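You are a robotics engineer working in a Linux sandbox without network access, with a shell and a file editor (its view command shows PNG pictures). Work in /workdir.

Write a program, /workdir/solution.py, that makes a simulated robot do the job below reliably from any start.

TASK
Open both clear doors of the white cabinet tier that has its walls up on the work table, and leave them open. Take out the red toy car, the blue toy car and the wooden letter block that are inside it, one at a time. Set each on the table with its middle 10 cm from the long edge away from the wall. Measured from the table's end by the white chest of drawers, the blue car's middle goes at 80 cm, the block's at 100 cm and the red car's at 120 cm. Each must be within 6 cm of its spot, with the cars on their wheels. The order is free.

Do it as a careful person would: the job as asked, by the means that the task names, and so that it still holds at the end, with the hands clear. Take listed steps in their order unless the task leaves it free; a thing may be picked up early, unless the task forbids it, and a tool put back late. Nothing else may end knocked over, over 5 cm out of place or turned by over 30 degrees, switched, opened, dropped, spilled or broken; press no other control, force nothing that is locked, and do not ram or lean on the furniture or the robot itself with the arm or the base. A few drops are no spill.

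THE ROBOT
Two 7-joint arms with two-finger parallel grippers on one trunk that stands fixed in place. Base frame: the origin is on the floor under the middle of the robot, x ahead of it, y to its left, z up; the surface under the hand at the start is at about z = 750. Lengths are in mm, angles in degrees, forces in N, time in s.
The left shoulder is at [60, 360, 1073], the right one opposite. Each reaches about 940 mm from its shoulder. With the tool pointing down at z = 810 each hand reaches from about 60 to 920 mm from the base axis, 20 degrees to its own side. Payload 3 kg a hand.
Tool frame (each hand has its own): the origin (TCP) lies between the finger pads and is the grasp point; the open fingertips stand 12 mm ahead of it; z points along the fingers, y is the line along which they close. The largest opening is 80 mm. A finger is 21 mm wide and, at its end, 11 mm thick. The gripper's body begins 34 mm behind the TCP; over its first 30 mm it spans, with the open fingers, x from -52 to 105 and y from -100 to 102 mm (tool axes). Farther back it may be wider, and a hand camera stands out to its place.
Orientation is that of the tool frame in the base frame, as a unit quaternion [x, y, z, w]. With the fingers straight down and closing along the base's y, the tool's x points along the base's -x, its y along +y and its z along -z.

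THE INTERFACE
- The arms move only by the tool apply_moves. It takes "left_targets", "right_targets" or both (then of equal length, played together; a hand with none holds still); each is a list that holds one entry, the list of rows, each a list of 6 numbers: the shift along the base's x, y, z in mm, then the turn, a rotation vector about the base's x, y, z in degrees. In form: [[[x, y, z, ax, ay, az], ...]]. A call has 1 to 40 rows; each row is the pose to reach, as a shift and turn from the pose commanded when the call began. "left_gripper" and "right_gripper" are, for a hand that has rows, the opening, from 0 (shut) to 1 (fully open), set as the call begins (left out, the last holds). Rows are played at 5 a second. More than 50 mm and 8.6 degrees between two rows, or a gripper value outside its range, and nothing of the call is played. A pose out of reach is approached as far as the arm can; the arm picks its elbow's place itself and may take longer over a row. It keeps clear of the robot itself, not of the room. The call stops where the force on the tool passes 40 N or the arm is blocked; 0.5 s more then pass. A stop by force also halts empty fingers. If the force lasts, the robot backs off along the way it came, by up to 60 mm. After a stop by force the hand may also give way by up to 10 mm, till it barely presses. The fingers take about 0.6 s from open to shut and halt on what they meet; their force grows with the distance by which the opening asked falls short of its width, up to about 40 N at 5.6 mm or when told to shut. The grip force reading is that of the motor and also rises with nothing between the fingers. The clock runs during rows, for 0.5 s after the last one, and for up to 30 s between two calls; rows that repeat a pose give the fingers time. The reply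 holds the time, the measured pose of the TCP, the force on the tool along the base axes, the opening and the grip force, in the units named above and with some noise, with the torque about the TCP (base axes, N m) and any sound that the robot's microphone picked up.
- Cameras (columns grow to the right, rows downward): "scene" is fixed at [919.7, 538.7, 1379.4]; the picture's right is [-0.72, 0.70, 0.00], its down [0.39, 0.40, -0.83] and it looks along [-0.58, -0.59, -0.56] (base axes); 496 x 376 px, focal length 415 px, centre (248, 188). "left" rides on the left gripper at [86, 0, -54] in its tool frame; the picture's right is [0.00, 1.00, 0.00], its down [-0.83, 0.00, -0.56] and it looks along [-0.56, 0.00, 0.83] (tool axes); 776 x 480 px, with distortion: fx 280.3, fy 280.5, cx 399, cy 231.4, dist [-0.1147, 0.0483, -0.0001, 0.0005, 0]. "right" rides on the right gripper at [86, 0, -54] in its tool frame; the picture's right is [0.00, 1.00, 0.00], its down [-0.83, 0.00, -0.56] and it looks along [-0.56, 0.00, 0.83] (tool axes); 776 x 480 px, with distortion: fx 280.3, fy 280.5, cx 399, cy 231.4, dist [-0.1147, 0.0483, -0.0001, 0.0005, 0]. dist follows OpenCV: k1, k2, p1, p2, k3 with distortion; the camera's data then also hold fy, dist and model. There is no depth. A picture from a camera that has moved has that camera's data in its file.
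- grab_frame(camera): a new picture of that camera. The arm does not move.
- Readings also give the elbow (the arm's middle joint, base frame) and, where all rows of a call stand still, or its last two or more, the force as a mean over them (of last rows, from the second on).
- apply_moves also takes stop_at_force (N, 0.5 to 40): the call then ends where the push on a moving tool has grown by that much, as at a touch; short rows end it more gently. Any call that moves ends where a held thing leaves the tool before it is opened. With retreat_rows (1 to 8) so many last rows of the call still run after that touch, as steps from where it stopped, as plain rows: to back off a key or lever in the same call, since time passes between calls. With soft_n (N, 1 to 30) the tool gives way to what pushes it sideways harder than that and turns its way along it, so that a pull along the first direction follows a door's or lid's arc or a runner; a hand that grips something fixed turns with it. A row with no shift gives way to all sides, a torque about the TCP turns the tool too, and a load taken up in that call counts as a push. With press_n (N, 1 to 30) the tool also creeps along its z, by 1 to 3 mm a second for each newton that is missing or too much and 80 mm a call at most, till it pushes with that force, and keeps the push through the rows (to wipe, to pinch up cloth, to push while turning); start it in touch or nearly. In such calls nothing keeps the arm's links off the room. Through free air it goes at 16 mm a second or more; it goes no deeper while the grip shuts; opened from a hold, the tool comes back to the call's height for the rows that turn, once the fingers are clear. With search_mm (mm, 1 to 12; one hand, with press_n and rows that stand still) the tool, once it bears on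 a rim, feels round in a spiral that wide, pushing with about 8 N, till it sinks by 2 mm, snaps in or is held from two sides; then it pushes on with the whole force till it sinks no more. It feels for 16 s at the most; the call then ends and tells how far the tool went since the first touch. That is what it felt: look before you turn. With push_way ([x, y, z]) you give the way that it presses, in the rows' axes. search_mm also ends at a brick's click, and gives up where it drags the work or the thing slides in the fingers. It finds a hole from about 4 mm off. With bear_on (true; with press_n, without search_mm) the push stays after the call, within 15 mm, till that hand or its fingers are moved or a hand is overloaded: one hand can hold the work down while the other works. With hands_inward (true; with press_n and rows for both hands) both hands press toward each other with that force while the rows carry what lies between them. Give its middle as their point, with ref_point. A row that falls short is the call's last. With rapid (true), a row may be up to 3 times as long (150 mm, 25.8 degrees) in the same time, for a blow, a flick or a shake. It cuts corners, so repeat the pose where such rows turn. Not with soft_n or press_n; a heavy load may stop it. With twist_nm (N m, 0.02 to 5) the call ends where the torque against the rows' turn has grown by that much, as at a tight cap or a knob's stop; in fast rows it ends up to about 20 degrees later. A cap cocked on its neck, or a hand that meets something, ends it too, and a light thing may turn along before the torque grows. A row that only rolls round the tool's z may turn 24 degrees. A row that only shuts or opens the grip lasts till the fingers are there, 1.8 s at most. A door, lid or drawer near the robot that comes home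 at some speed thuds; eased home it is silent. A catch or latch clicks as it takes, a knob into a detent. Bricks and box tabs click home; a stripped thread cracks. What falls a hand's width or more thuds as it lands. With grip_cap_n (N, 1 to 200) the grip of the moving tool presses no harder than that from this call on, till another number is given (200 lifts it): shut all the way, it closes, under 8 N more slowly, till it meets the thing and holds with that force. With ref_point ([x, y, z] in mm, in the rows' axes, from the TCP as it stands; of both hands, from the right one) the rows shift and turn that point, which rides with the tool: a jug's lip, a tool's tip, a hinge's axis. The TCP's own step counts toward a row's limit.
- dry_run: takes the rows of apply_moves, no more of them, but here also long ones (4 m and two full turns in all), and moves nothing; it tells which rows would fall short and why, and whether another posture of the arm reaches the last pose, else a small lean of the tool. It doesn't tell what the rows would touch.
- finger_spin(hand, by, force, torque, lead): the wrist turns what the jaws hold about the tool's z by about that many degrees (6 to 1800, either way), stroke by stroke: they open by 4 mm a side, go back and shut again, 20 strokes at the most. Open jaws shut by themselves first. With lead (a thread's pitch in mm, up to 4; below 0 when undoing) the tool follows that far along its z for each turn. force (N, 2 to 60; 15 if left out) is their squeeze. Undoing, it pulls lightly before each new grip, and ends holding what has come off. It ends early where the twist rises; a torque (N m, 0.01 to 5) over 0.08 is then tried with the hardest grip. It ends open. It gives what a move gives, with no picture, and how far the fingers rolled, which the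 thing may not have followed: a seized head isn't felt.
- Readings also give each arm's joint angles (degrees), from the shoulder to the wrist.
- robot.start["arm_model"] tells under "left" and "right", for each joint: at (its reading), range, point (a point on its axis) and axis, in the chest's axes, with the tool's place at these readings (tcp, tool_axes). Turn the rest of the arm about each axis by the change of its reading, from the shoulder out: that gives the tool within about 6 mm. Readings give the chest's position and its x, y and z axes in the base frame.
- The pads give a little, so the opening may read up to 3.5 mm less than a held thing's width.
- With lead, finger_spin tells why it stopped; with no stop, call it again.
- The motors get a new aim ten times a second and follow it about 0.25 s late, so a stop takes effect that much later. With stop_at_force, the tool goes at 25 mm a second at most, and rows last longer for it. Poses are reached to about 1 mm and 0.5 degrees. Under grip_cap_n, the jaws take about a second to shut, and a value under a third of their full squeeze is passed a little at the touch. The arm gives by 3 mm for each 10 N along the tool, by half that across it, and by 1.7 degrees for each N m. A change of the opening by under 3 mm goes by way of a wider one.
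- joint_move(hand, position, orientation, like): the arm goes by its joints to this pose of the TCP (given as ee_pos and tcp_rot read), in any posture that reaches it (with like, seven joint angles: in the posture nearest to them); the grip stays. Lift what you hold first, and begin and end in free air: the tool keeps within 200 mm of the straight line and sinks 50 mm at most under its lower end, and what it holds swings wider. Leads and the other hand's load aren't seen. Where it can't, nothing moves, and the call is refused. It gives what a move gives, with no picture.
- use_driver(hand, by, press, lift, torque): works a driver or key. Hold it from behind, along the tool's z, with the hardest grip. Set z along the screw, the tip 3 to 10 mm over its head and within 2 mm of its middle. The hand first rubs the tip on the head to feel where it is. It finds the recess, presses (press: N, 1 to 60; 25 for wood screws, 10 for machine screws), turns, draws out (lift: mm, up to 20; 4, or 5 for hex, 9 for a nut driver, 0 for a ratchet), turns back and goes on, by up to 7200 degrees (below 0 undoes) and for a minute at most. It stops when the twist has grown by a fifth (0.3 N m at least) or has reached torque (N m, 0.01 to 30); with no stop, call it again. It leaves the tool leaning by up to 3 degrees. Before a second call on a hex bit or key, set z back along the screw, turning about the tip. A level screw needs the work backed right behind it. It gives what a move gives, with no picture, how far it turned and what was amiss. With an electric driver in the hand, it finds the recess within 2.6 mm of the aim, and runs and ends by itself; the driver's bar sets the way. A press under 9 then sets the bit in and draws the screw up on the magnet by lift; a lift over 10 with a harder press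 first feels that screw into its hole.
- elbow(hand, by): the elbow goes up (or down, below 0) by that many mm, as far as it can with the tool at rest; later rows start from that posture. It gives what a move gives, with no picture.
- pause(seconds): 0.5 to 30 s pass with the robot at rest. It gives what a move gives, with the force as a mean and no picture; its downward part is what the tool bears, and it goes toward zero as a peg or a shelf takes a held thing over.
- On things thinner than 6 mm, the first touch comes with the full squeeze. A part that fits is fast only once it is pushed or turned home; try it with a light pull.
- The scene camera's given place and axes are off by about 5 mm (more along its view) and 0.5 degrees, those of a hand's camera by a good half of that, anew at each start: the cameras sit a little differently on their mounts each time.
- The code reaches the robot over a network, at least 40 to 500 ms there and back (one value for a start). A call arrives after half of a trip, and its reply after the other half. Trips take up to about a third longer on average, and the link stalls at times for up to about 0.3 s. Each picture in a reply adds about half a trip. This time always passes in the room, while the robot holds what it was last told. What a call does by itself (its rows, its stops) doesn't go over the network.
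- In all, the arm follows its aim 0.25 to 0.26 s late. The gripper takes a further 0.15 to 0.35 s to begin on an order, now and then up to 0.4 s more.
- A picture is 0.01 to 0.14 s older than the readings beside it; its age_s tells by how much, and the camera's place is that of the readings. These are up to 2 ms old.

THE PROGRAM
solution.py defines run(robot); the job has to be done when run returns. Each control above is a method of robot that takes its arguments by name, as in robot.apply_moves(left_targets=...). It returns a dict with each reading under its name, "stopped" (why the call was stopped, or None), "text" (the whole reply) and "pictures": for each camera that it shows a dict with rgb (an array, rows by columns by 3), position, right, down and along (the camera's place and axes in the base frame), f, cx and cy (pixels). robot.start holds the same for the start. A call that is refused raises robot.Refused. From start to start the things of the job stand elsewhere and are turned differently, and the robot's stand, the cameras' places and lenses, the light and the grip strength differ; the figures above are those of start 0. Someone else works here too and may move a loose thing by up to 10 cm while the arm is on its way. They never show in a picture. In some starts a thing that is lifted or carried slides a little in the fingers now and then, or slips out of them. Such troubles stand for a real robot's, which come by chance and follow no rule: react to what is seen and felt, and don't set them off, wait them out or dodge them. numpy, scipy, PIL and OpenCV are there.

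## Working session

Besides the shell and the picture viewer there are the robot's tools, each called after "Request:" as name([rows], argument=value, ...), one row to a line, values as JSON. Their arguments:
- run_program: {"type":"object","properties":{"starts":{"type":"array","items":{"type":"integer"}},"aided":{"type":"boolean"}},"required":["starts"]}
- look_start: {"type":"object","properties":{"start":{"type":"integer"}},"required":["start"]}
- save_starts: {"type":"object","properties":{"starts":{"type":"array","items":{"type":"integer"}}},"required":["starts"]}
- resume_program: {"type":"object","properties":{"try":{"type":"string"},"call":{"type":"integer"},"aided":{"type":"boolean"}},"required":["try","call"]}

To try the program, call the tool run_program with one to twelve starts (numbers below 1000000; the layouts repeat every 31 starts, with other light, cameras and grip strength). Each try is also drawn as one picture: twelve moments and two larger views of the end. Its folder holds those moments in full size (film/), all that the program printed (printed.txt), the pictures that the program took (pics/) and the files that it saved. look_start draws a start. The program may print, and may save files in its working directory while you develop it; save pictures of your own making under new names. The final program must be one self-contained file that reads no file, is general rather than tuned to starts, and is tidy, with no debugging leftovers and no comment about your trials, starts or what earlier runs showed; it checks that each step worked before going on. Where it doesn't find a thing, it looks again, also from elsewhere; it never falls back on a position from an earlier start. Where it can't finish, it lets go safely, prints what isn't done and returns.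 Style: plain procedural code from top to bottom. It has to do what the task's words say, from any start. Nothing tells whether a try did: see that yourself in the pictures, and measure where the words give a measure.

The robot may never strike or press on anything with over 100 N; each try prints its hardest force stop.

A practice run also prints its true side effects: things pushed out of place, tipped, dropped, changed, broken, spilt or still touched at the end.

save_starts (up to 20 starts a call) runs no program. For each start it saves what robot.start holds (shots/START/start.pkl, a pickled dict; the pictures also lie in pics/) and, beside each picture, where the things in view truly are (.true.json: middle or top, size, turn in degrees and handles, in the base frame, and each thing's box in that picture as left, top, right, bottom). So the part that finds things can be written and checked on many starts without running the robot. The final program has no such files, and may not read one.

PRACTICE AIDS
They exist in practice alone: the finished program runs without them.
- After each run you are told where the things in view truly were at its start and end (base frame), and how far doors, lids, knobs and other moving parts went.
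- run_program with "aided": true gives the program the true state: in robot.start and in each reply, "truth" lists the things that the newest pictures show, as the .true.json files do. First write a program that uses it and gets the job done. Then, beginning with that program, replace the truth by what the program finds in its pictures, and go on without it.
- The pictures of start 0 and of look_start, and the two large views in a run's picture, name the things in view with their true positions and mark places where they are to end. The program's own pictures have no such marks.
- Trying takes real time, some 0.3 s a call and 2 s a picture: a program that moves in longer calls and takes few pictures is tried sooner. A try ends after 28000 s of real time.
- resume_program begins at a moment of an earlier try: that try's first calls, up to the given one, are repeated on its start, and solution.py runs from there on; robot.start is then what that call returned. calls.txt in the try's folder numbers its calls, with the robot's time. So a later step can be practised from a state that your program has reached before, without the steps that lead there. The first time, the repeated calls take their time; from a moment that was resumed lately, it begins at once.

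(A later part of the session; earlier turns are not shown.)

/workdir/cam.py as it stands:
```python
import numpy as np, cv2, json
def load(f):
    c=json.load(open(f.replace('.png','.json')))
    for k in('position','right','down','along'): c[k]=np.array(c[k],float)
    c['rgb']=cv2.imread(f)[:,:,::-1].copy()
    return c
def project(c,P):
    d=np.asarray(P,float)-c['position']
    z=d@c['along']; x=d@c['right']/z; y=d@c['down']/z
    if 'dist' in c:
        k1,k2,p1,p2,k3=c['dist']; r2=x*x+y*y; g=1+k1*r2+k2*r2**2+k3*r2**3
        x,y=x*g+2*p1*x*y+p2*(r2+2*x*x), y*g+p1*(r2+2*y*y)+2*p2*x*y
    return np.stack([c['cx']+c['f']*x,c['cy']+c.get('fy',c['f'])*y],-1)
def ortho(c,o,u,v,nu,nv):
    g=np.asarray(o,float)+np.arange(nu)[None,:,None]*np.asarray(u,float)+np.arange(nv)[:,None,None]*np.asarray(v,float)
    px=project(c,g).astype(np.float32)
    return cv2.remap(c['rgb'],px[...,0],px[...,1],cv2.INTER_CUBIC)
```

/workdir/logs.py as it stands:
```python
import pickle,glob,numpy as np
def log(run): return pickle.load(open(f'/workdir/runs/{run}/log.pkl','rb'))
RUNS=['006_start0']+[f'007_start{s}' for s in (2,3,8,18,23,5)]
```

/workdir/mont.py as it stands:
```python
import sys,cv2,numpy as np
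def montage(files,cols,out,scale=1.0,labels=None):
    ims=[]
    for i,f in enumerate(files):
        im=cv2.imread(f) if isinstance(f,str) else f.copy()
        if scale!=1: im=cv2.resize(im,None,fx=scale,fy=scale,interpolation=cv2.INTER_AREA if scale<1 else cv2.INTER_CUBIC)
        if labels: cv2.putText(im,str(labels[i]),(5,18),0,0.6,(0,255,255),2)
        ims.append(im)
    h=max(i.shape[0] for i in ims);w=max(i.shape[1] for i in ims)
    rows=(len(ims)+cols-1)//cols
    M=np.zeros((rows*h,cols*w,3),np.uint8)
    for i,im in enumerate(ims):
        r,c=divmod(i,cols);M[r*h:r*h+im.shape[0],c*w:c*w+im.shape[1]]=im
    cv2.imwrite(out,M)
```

View /workdir/view/a.png

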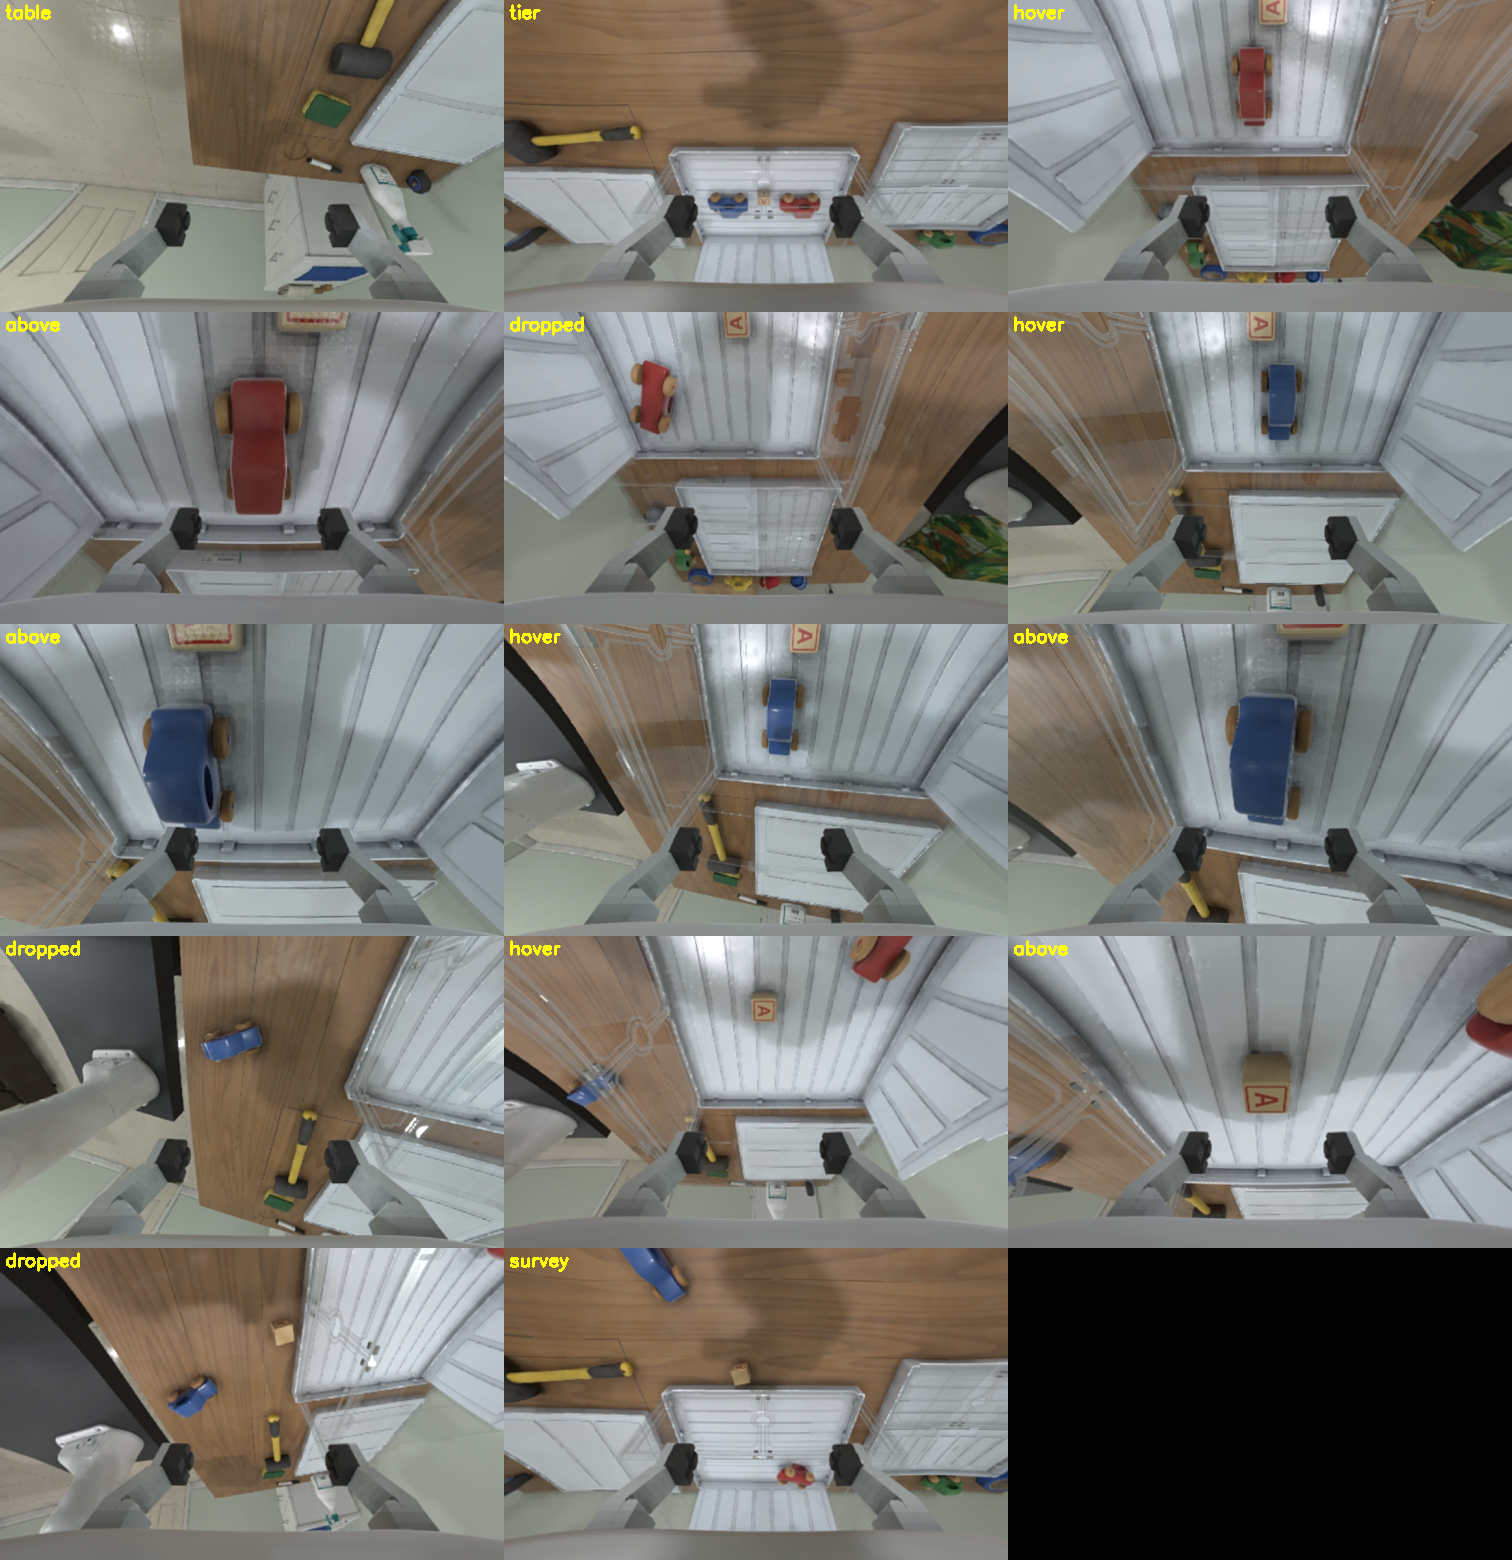

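```bash
cd /workdir && python -c "
from logs import *
from mont import montage
ims=[];lab=[]
for r in RUNS:
    L=log(r)
    for p in L:
        if p['tag'] in('table',): ims.append(p['rgb'][:,:,::-1]); lab.append(r); print(r,[t['top'] for t in p['truth'] if 'strip' in t['name']],[t['name'] for t in p['truth']])
montage(ims,3,'view/a.png',0.75,lab)
ims=[];lab=[]
for r in RUNS:
    L=log(r)
    for p in L:
        if p['tag'] in('tier','tier2'): ims.append(p['rgb'][:,:,::-1]); lab.append(r)
montage(ims,2,'view/b.png',1,lab)
"
```

```text
006_start0 [[305.0, 0.0, 750.0]] ['base tier left door', 'base tier right door', 'toy car', 'work table front strip', 'toy car', 'letter block', 'base tier left snap bead', 'base tier front snap bead', 'base tier left side panel', 'rubber mallet', 'base tier door frame', 'sponge', 'next tier right side panel', 'next tier right door']
007_start2 [[355.0, 0.0, 750.0]] ['base tier left door', 'base tier right door', 'toy car', 'work table front strip', 'toy car', 'letter block', 'base tier front snap bead', 'base tier left side panel', 'rubber mallet', 'base tier door frame', 'sponge', 'next tier right door', 'next tier right side panel', 'next tier door frame']
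007_start3 [[305.0, 0.0, 750.0]] ['base tier left door', 'base tier right door', 'toy car', 'work table front strip', 'toy car', 'letter block', 'base tier front snap bead', 'base tier left side panel', 'base tier door frame', 'next tier right door', 'next tier right side panel', 'rubber mallet', 'sponge', 'next tier door frame', 'base tier', 'next tier back snap bead']
007_start8 [[305.0, 0.0, 750.0]] ['base tier left door', 'base tier right door', 'toy car', 'work table front strip', 'toy car', 'letter block', 'base tier left side panel', 'base tier front snap bead', 'next tier right side panel', 'next tier right door', 'base tier door frame', 'rubber mallet', 'sponge', 'next tier door frame', 'next tier back snap bead', 'next tier']
007_start18 [[305.0, -50.0, 750.0]] ['base tier left door', 'base tier right door', 'toy car', 'work table front strip', 'toy car', 'letter block', 'base tier left side panel', 'base tier front snap bead', 'next tier right side panel', 'base tier door frame', 'next tier right door', 'rubber mallet', 'sponge', 'next tier door frame', 'base tier', 'next tier back snap bead']
007_start23 [[355.0, 0.0, 750.0]] ['base tier left door', 'base tier right door', 'toy car', 'work table front strip', 'toy car', 'letter block', 'base tier door frame', 'base tier left side panel', 'rubber mallet', 'sponge', 'next tier right door', 'next tier right side panel']
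007_start5 [[305.0, 0.0, 750.0]] ['base tier left door', 'base tier right door', 'toy car', 'work table front strip', 'toy car', 'letter block', 'base tier front snap bead', 'base tier left side panel', 'base tier door frame', 'rubber mallet', 'sponge', 'next tier right side panel', 'base tier', 'next tier right door', 'base tier back snap bead', 'base tier back panel']
```

View /workdir/view/a.png

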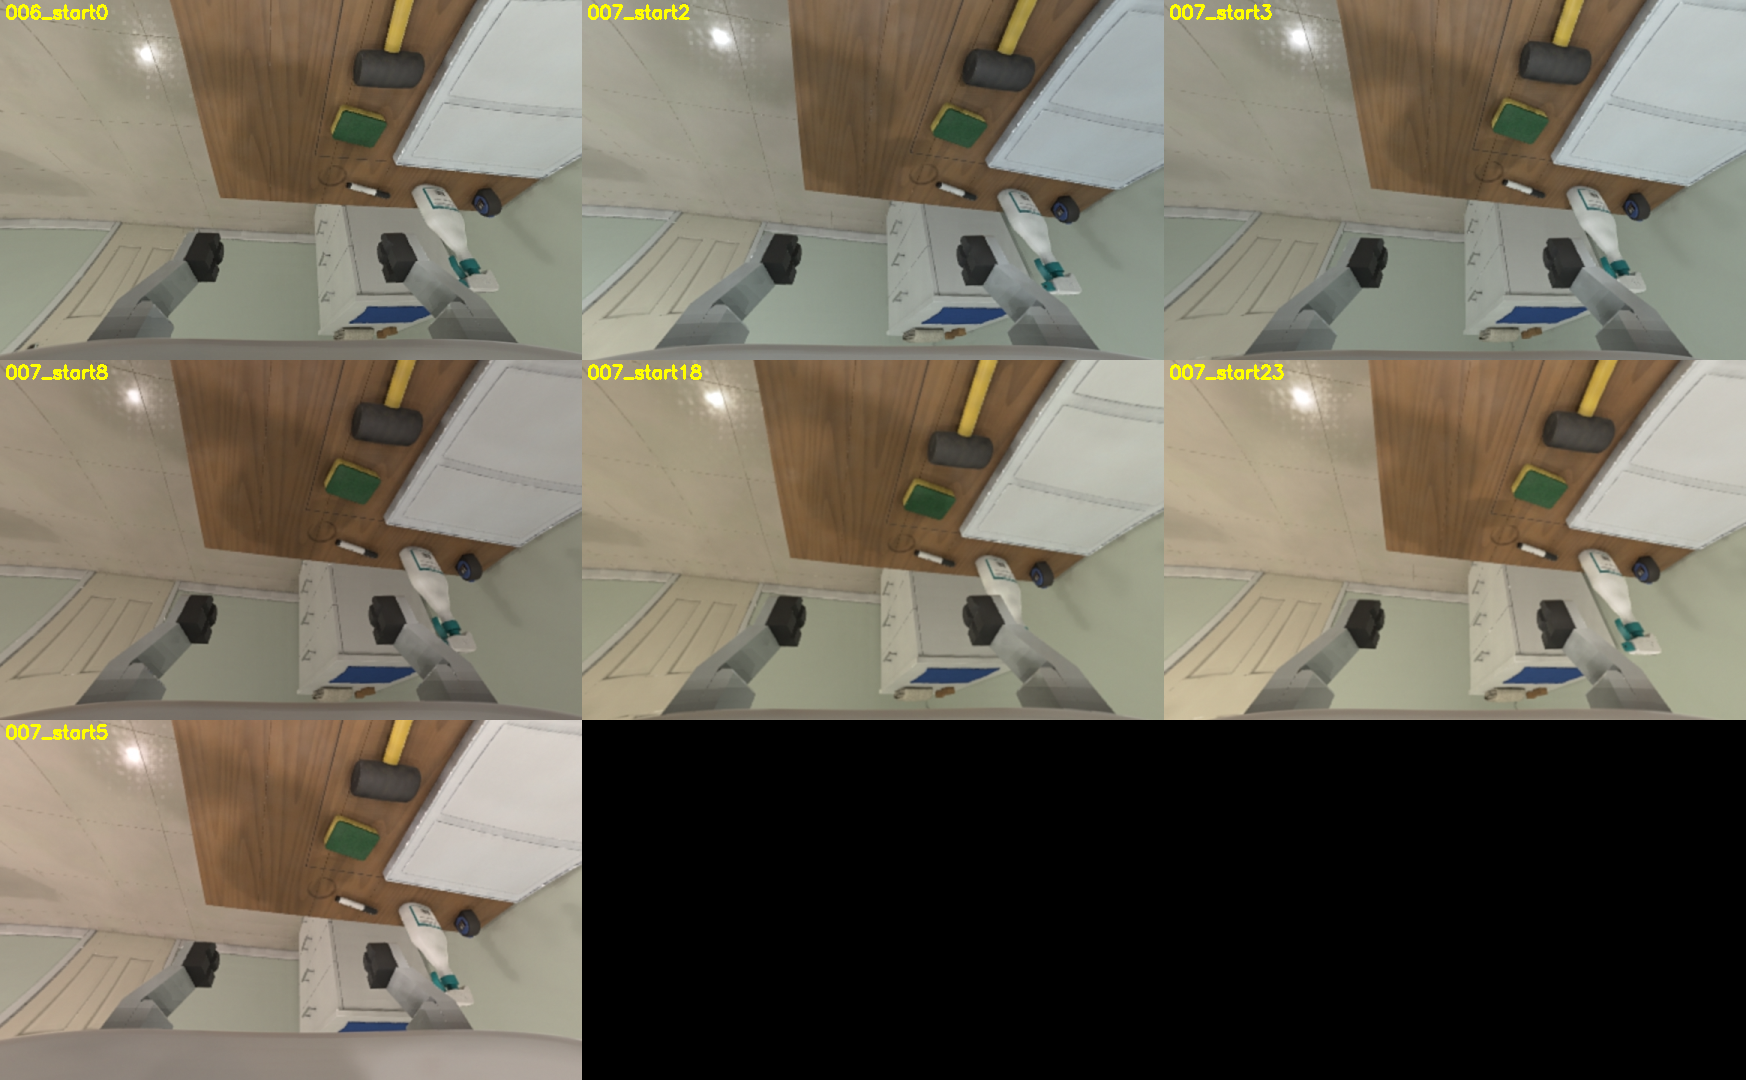

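View /workdir/view/b.png

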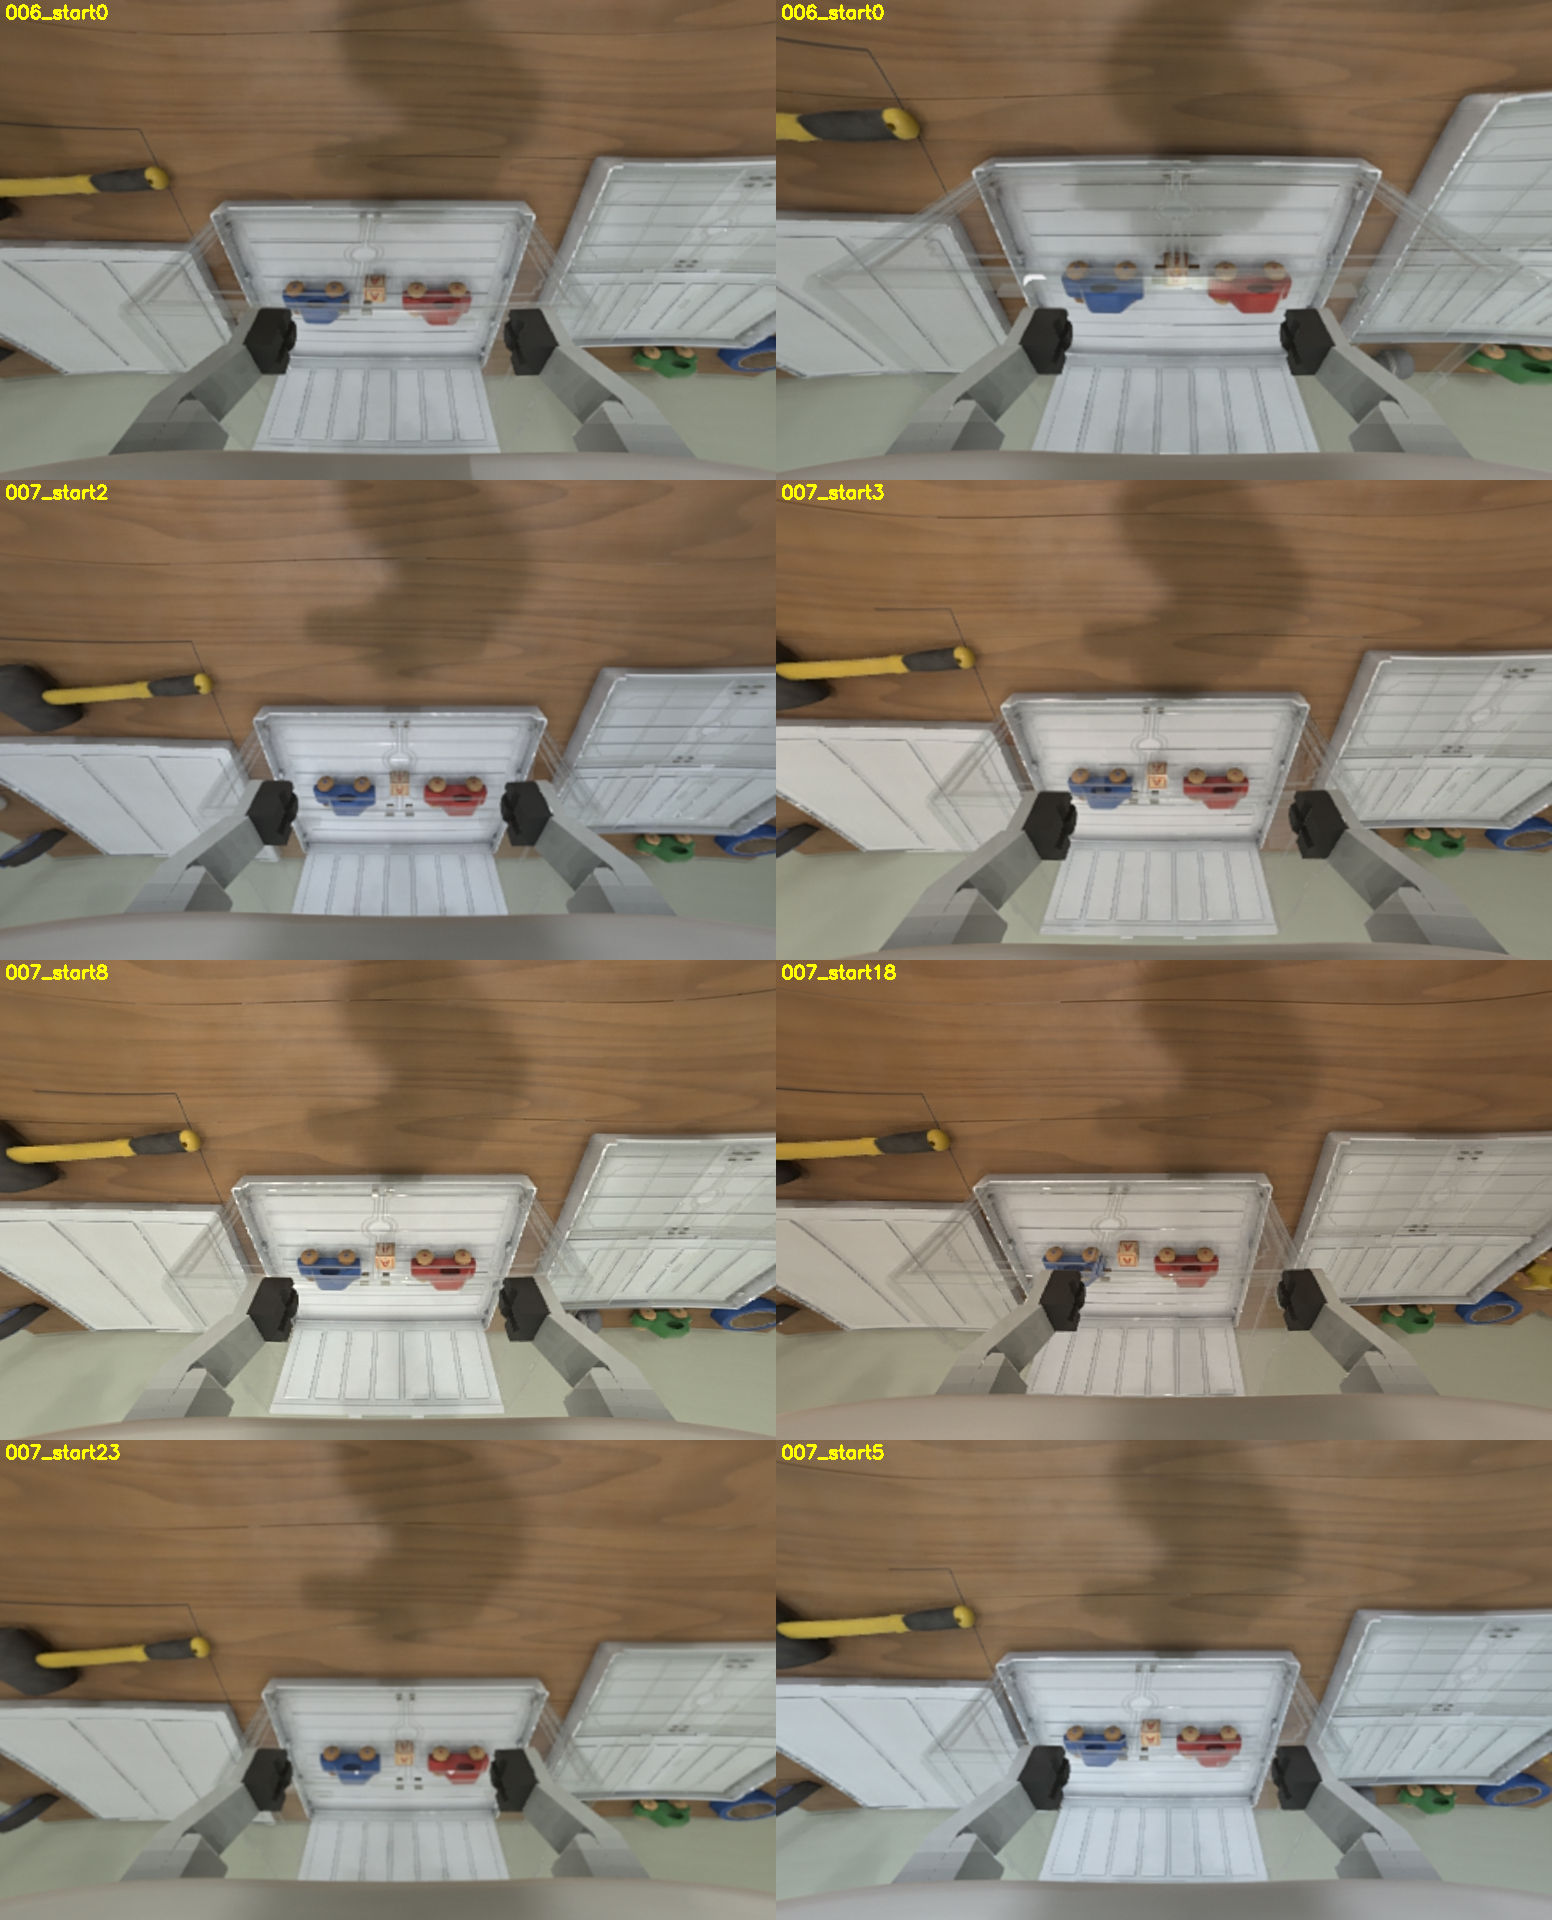

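```bash
cd /workdir && cat > crops.py <<'E'
from logs import *
from mont import montage
from cam import project
import cv2,sys
name=sys.argv[1]
ims=[];lab=[]
for r in RUNS:
    L=log(r)
    for i,p in enumerate(L):
        for t in p['truth']:
            if t['name']==name and (t['foot_top_z'][0]<755 or (t['tilt'] not in(0,) ) or len(sys.argv)>2):
                P=np.array(t['centre'],float); d=P-p['position']
                if d@p['along']<0.5*np.linalg.norm(d): continue
                c=project(p,P)
                if not(10<c[0]<766 and 5<c[1]<400): continue
                s=(45 if name=='letter block' else 95)*p['f']/(d@p['along'])
                M=np.array([[s/90,0,c[0]-s],[0,s/90,c[1]-s]])
                ims.append(cv2.warpAffine(p['rgb'][:,:,::-1],M,(180,180),flags=cv2.WARP_INVERSE_MAP|cv2.INTER_CUBIC)); lab.append(f"{r[9:]}/{i} t{t['tilt']}")
print(len(ims))
montage(ims[:60],10,'view/a.png',1,lab)
E
python crops.py 'letter block'; cp view/a.png view/b.png; python crops.py 'toy car'
```

```text
11
33
```

View /workdir/view/b.png

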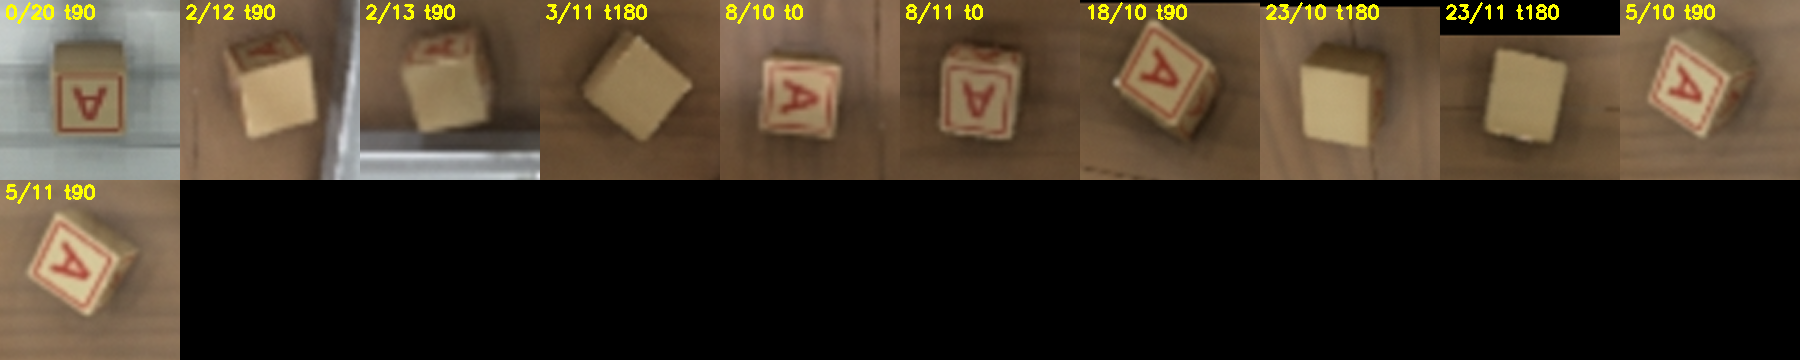

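View /workdir/view/a.png

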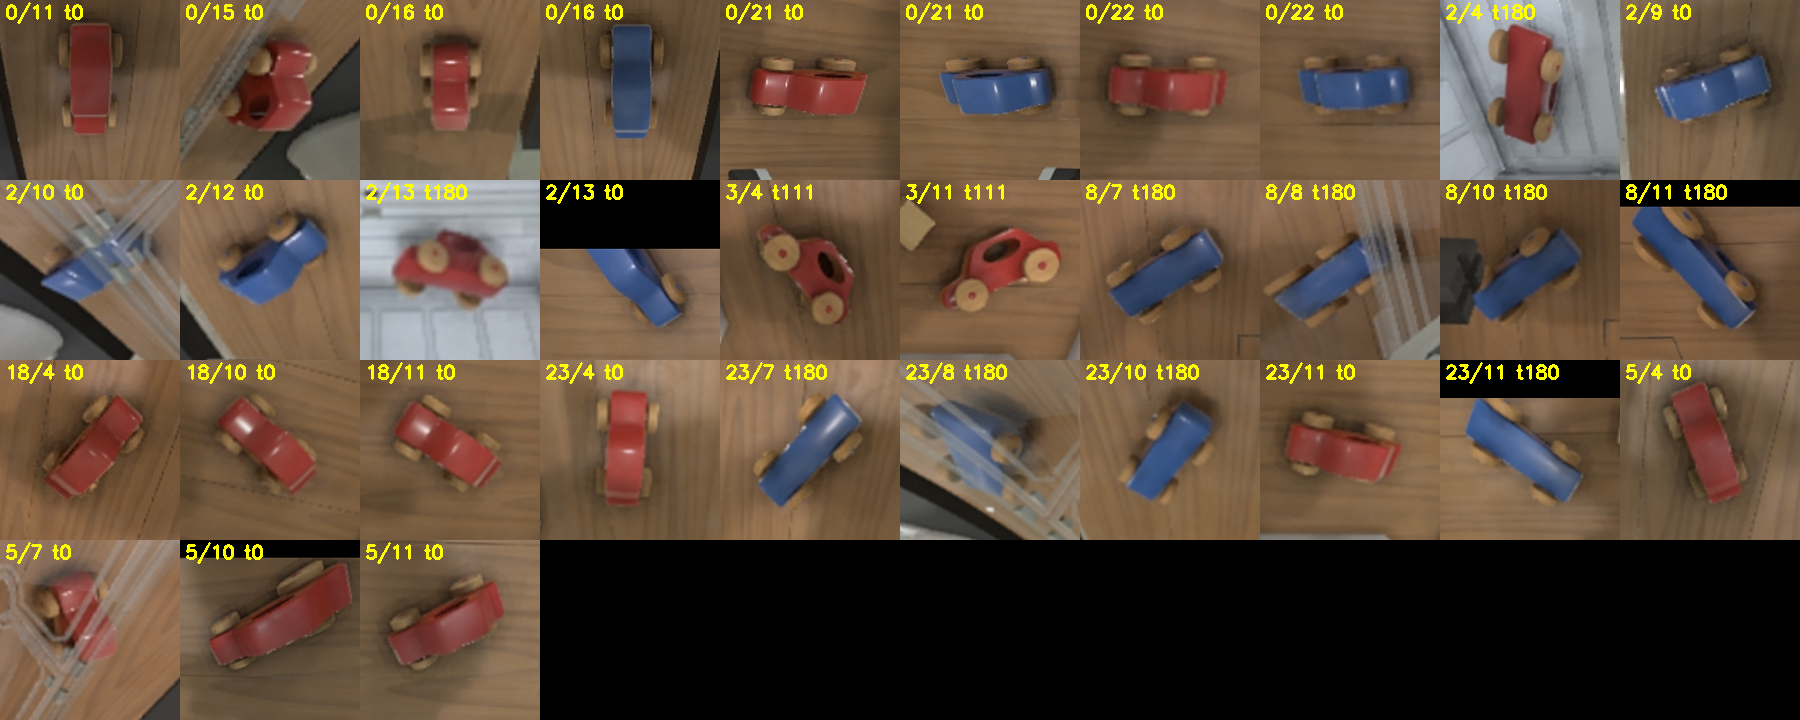

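```bash
cd /workdir && cat > wb.py <<'E'
from logs import *
from mont import montage
from cam import project
import cv2
from scipy.spatial.transform import Rotation as R
np.set_printoptions(precision=2,suppress=True,linewidth=200)
ims=[]
for r in RUNS:
    L=log(r)
    for i,p in enumerate(L):
        h=p['cam']; s=p['state']
        if h+'_ee_pos' not in s: continue
        T=R.from_quat(s[h+'_tcp_rot']).as_matrix(); tcp=np.array(s[h+'_ee_pos']); w=s[h+'_width']
        fr=[t for t in p['truth'] if t['name']=='base tier door frame']
        if not fr: continue
        X,Y,_=fr[0]['centre']
        lg=np.log(cv2.GaussianBlur(p['rgb'],(0,0),1)+8.)
        def samp(P):
            P=np.array(P,float); px=np.round(project(p,P)).astype(int); ok=(px[:,0]>0)&(px[:,0]<775)&(px[:,1]>0)&(px[:,1]<479)&((P-p['position'])@p['along']>0.5*np.linalg.norm(P-p['position'],axis=1))
            v=lg[px[ok,1],px[ok,0]]; return np.median(v[:,:2]-v[:,1:],0) if ok.sum()>3 else np.full(2,np.nan)
        fing=samp([tcp+T@[10,sd*(w/2+o),z] for sd in(1,-1) for o in(10,13,16) for z in(-22,-19,-16)])
        wh=samp([(X+u,Y+v,763) for u in range(60,300,30) for v in range(-150,151,30)])
        if i in(1,2,3,5,6,9) : print(r,i,h,p['tag'],'finger',fing,'white',wh,'diff',fing-wh,'cam',(np.array(p['position'])-tcp)@T,np.array(p['along'])@T,round(p['f']))
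        if i in (2,6):
            im=p['rgb'][:,:,::-1].copy()
            for sd in(1,-1):
                pts=[tcp+T@[x,sd*(w/2+o),z] for x in(-14,14) for o,z in((-3,15),(15,15),(36,-20),(36,-34),(-3,-34))]
                cv2.polylines(im,[cv2.convexHull(project(p,pts).astype(np.int32))],True,(0,255,0))
            cv2.polylines(im,[project(p,[tcp+T@[30,y,-30] for y in range(-100,101,10)]).astype(np.int32)],False,(0,0,255))
            ims.append(im[240:])
montage(ims,2,'view/a.png',1)
E
python wb.py
```

```text
006_start0 1 left tier finger [-0.03  0.06] white [-0.02  0.  ] diff [-0.01  0.06] cam [ 86.4  -0.7 -53.9] [-0.56  0.    0.83] 280
006_start0 2 left tier2 finger [-0.03  0.05] white [-0.02  0.01] diff [-0.01  0.04] cam [ 86.61  -1.2  -54.13] [-0.56  0.    0.83] 280
006_start0 3 left ajar finger [-0.03  0.05] white [-0.02  0.01] diff [-0.    0.04] cam [ 87.24   0.04 -54.01] [-0.56  0.    0.83] 280
006_start0 5 right ajar finger [-0.03  0.05] white [-0.02  0.01] diff [-0.    0.04] cam [ 86.48  -0.48 -53.88] [-0.56  0.    0.83] 280
006_start0 9 left at_red finger [0.11 0.05] white [0.08 0.03] diff [0.04 0.02] cam [ 85.1   -0.17 -54.  ] [-0.56 -0.    0.83] 280
007_start2 1 left tier finger [-0.03  0.02] white [-0.03 -0.03] diff [-0.01  0.05] cam [ 86.5  -0.6 -53.9] [-0.56  0.    0.83] 280
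007_start2 2 left hover finger [-0.04  0.02] white [-0.02 -0.01] diff [-0.02  0.03] cam [ 86.2   -0.29 -53.29] [-0.56  0.    0.83] 280
007_start2 3 left above finger [-0.04  0.  ] white [-0.02 -0.01] diff [-0.02  0.01] cam [ 86.95   0.38 -53.95] [-0.56  0.    0.83] 280
007_start2 5 right hover finger [-0.07  0.03] white [-0.06 -0.01] diff [-0.01  0.04] cam [ 86.33  -0.08 -53.93] [-0.56 -0.    0.83] 280
007_start2 6 right above finger [-0.07  0.  ] white [-0.07 -0.01] diff [0.01 0.01] cam [ 86.45  -0.3  -54.06] [-0.56  0.    0.83] 280
007_start2 9 right dropped finger [-0.06  0.02] white [-0.05 -0.02] diff [-0.01  0.03] cam [ 86.37  -0.18 -53.87] [-0.56  0.    0.83] 280
007_start3 1 left tier finger [0.   0.08] white [0.02 0.03] diff [-0.02  0.05] cam [ 85.2   0.4 -53.8] [-0.56  0.    0.83] 280
007_start3 2 left hover finger [-0.01  0.08] white [0.02 0.05] diff [-0.03  0.03] cam [ 85.93  -0.99 -54.12] [-0.56  0.    0.83] 280
007_start3 3 left above finger [-0.01  0.05] white [0.02 0.05] diff [-0.03  0.  ] cam [ 86.17  -1.09 -54.46] [-0.56  0.    0.83] 280
007_start3 5 right hover finger [-0.05  0.03] white [-0.05  0.  ] diff [-0.    0.03] cam [ 85.75   0.24 -54.14] [-0.56 -0.    0.83] 280
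007_start3 6 right above finger [-0.06  0.01] white [-0.06 -0.  ] diff [0.   0.01] cam [ 86.22  -0.27 -53.72] [-0.56 -0.    0.83] 280
007_start3 9 left above finger [0.   0.05] white [0.01 0.03] diff [-0.01  0.02] cam [ 86.35   0.68 -54.32] [-0.56 -0.    0.83] 280
007_start8 1 left tier finger [0.   0.08] white [0.   0.04] diff [0.   0.04] cam [ 85.39   0.41 -54.57] [-0.56 -0.    0.83] 280
007_start8 2 left hover finger [-0.01  0.09] white [0.01 0.06] diff [-0.01  0.03] cam [ 85.45  -0.88 -53.94] [-0.56 -0.    0.83] 280
007_start8 3 left above finger [-0.    0.07] white [0.   0.06] diff [-0.01  0.01] cam [ 85.33  -1.72 -51.91] [-0.56  0.    0.83] 280
007_start8 5 right hover finger [0.   0.06] white [0.01 0.03] diff [-0.01  0.04] cam [ 85.72   0.05 -53.82] [-0.56 -0.    0.83] 280
007_start8 6 right above finger [0.   0.04] white [0.01 0.02] diff [-0.01  0.02] cam [ 85.53  -0.45 -52.92] [-0.56 -0.    0.83] 280
007_start8 9 right above finger [0.   0.04] white [0.01 0.04] diff [-0.01  0.01] cam [ 86.1   -0.08 -54.29] [-0.56 -0.    0.83] 280
007_start18 1 left tier finger [0.05 0.1 ] white [0.05 0.06] diff [-0.    0.04] cam [ 85.68  -0.71 -54.12] [-0.56  0.    0.83] 280
007_start18 2 left hover finger [0.03 0.1 ] white [0.05 0.08] diff [-0.01  0.02] cam [ 86.97  -1.02 -53.37] [-0.56  0.    0.83] 280
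007_start18 3 left above finger [0.04 0.08] white [0.05 0.08] diff [-0.01 -0.  ] cam [ 86.45  -0.8  -53.34] [-0.56  0.    0.83] 280
007_start18 5 right hover finger [-0.01  0.1 ] white [-0.01  0.05] diff [0.   0.05] cam [ 86.42  -0.18 -53.72] [-0.56  0.    0.83] 280
007_start18 6 right above finger [-0.01  0.07] white [-0.01  0.05] diff [0.01 0.02] cam [ 86.52   0.28 -53.42] [-0.56  0.    0.83] 280
007_start18 9 right above finger [-0.01  0.06] white [-0.01  0.05] diff [0.   0.01] cam [ 86.76  -0.19 -54.13] [-0.56  0.    0.83] 280
007_start23 1 left tier finger [-0.03  0.07] white [-0.02  0.02] diff [-0.01  0.05] cam [ 86.     1.41 -54.1 ] [-0.56 -0.    0.83] 280
007_start23 2 left hover finger [-0.03  0.07] white [-0.01  0.04] diff [-0.02  0.03] cam [ 85.38  -0.62 -53.68] [-0.56  0.    0.83] 280
007_start23 3 left above finger [-0.02  0.06] white [-0.01  0.04] diff [-0.01  0.01] cam [ 85.18  -0.57 -54.18] [-0.56 -0.    0.83] 280
007_start23 5 right hover finger [-0.    0.09] white [0.   0.03] diff [-0.01  0.06] cam [ 84.85   0.91 -52.81] [-0.56  0.    0.83] 280
007_start23 6 right above finger [-0.01  0.06] white [0.   0.03] diff [-0.01  0.03] cam [ 85.88   0.   -54.14] [-0.56  0.    0.83] 280
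007_start23 9 left above finger [-0.04  0.04] white [-0.03  0.02] diff [-0.02  0.02] cam [ 87.19   0.21 -54.63] [-0.56  0.    0.83] 280
007_start5 1 left tier finger [-0.05  0.01] white [-0.04 -0.03] diff [-0.01  0.03] cam [ 86.39   0.04 -54.37] [-0.56 -0.    0.83] 280
007_start5 2 left hover finger [-0.06  0.01] white [-0.04 -0.01] diff [-0.02  0.02] cam [ 85.47   0.33 -53.86] [-0.56  0.    0.83] 280
007_start5 3 left above finger [-0.06 -0.01] white [-0.04 -0.01] diff [-0.01  0.  ] cam [ 86.12   0.48 -53.42] [-0.56  0.    0.83] 280
007_start5 5 right hover finger [0.02 0.05] white [0.02 0.03] diff [-0.01  0.02] cam [ 84.78   0.58 -50.96] [-0.56  0.    0.83] 280
007_start5 6 right above finger [0.01 0.02] white [0.01 0.02] diff [-0. -0.] cam [ 85.43   0.07 -51.72] [-0.56 -0.    0.83] 280
007_start5 9 left above finger [-0.06 -0.02] white [-0.06 -0.02] diff [-0.  0.] cam [ 87.03   0.24 -53.88] [-0.56  0.    0.83] 280/workdir/wb.py:19: RuntimeWarning: invalid value encountered in cast
  P=np.array(P,float); px=np.round(project(p,P)).astype(int); ok=(px[:,0]>0)&(px[:,0]<775)&(px[:,1]>0)&(px[:,1]<479)&((P-p['position'])@p['along']>0.5*np.linalg.norm(P-p['position'],axis=1))
```

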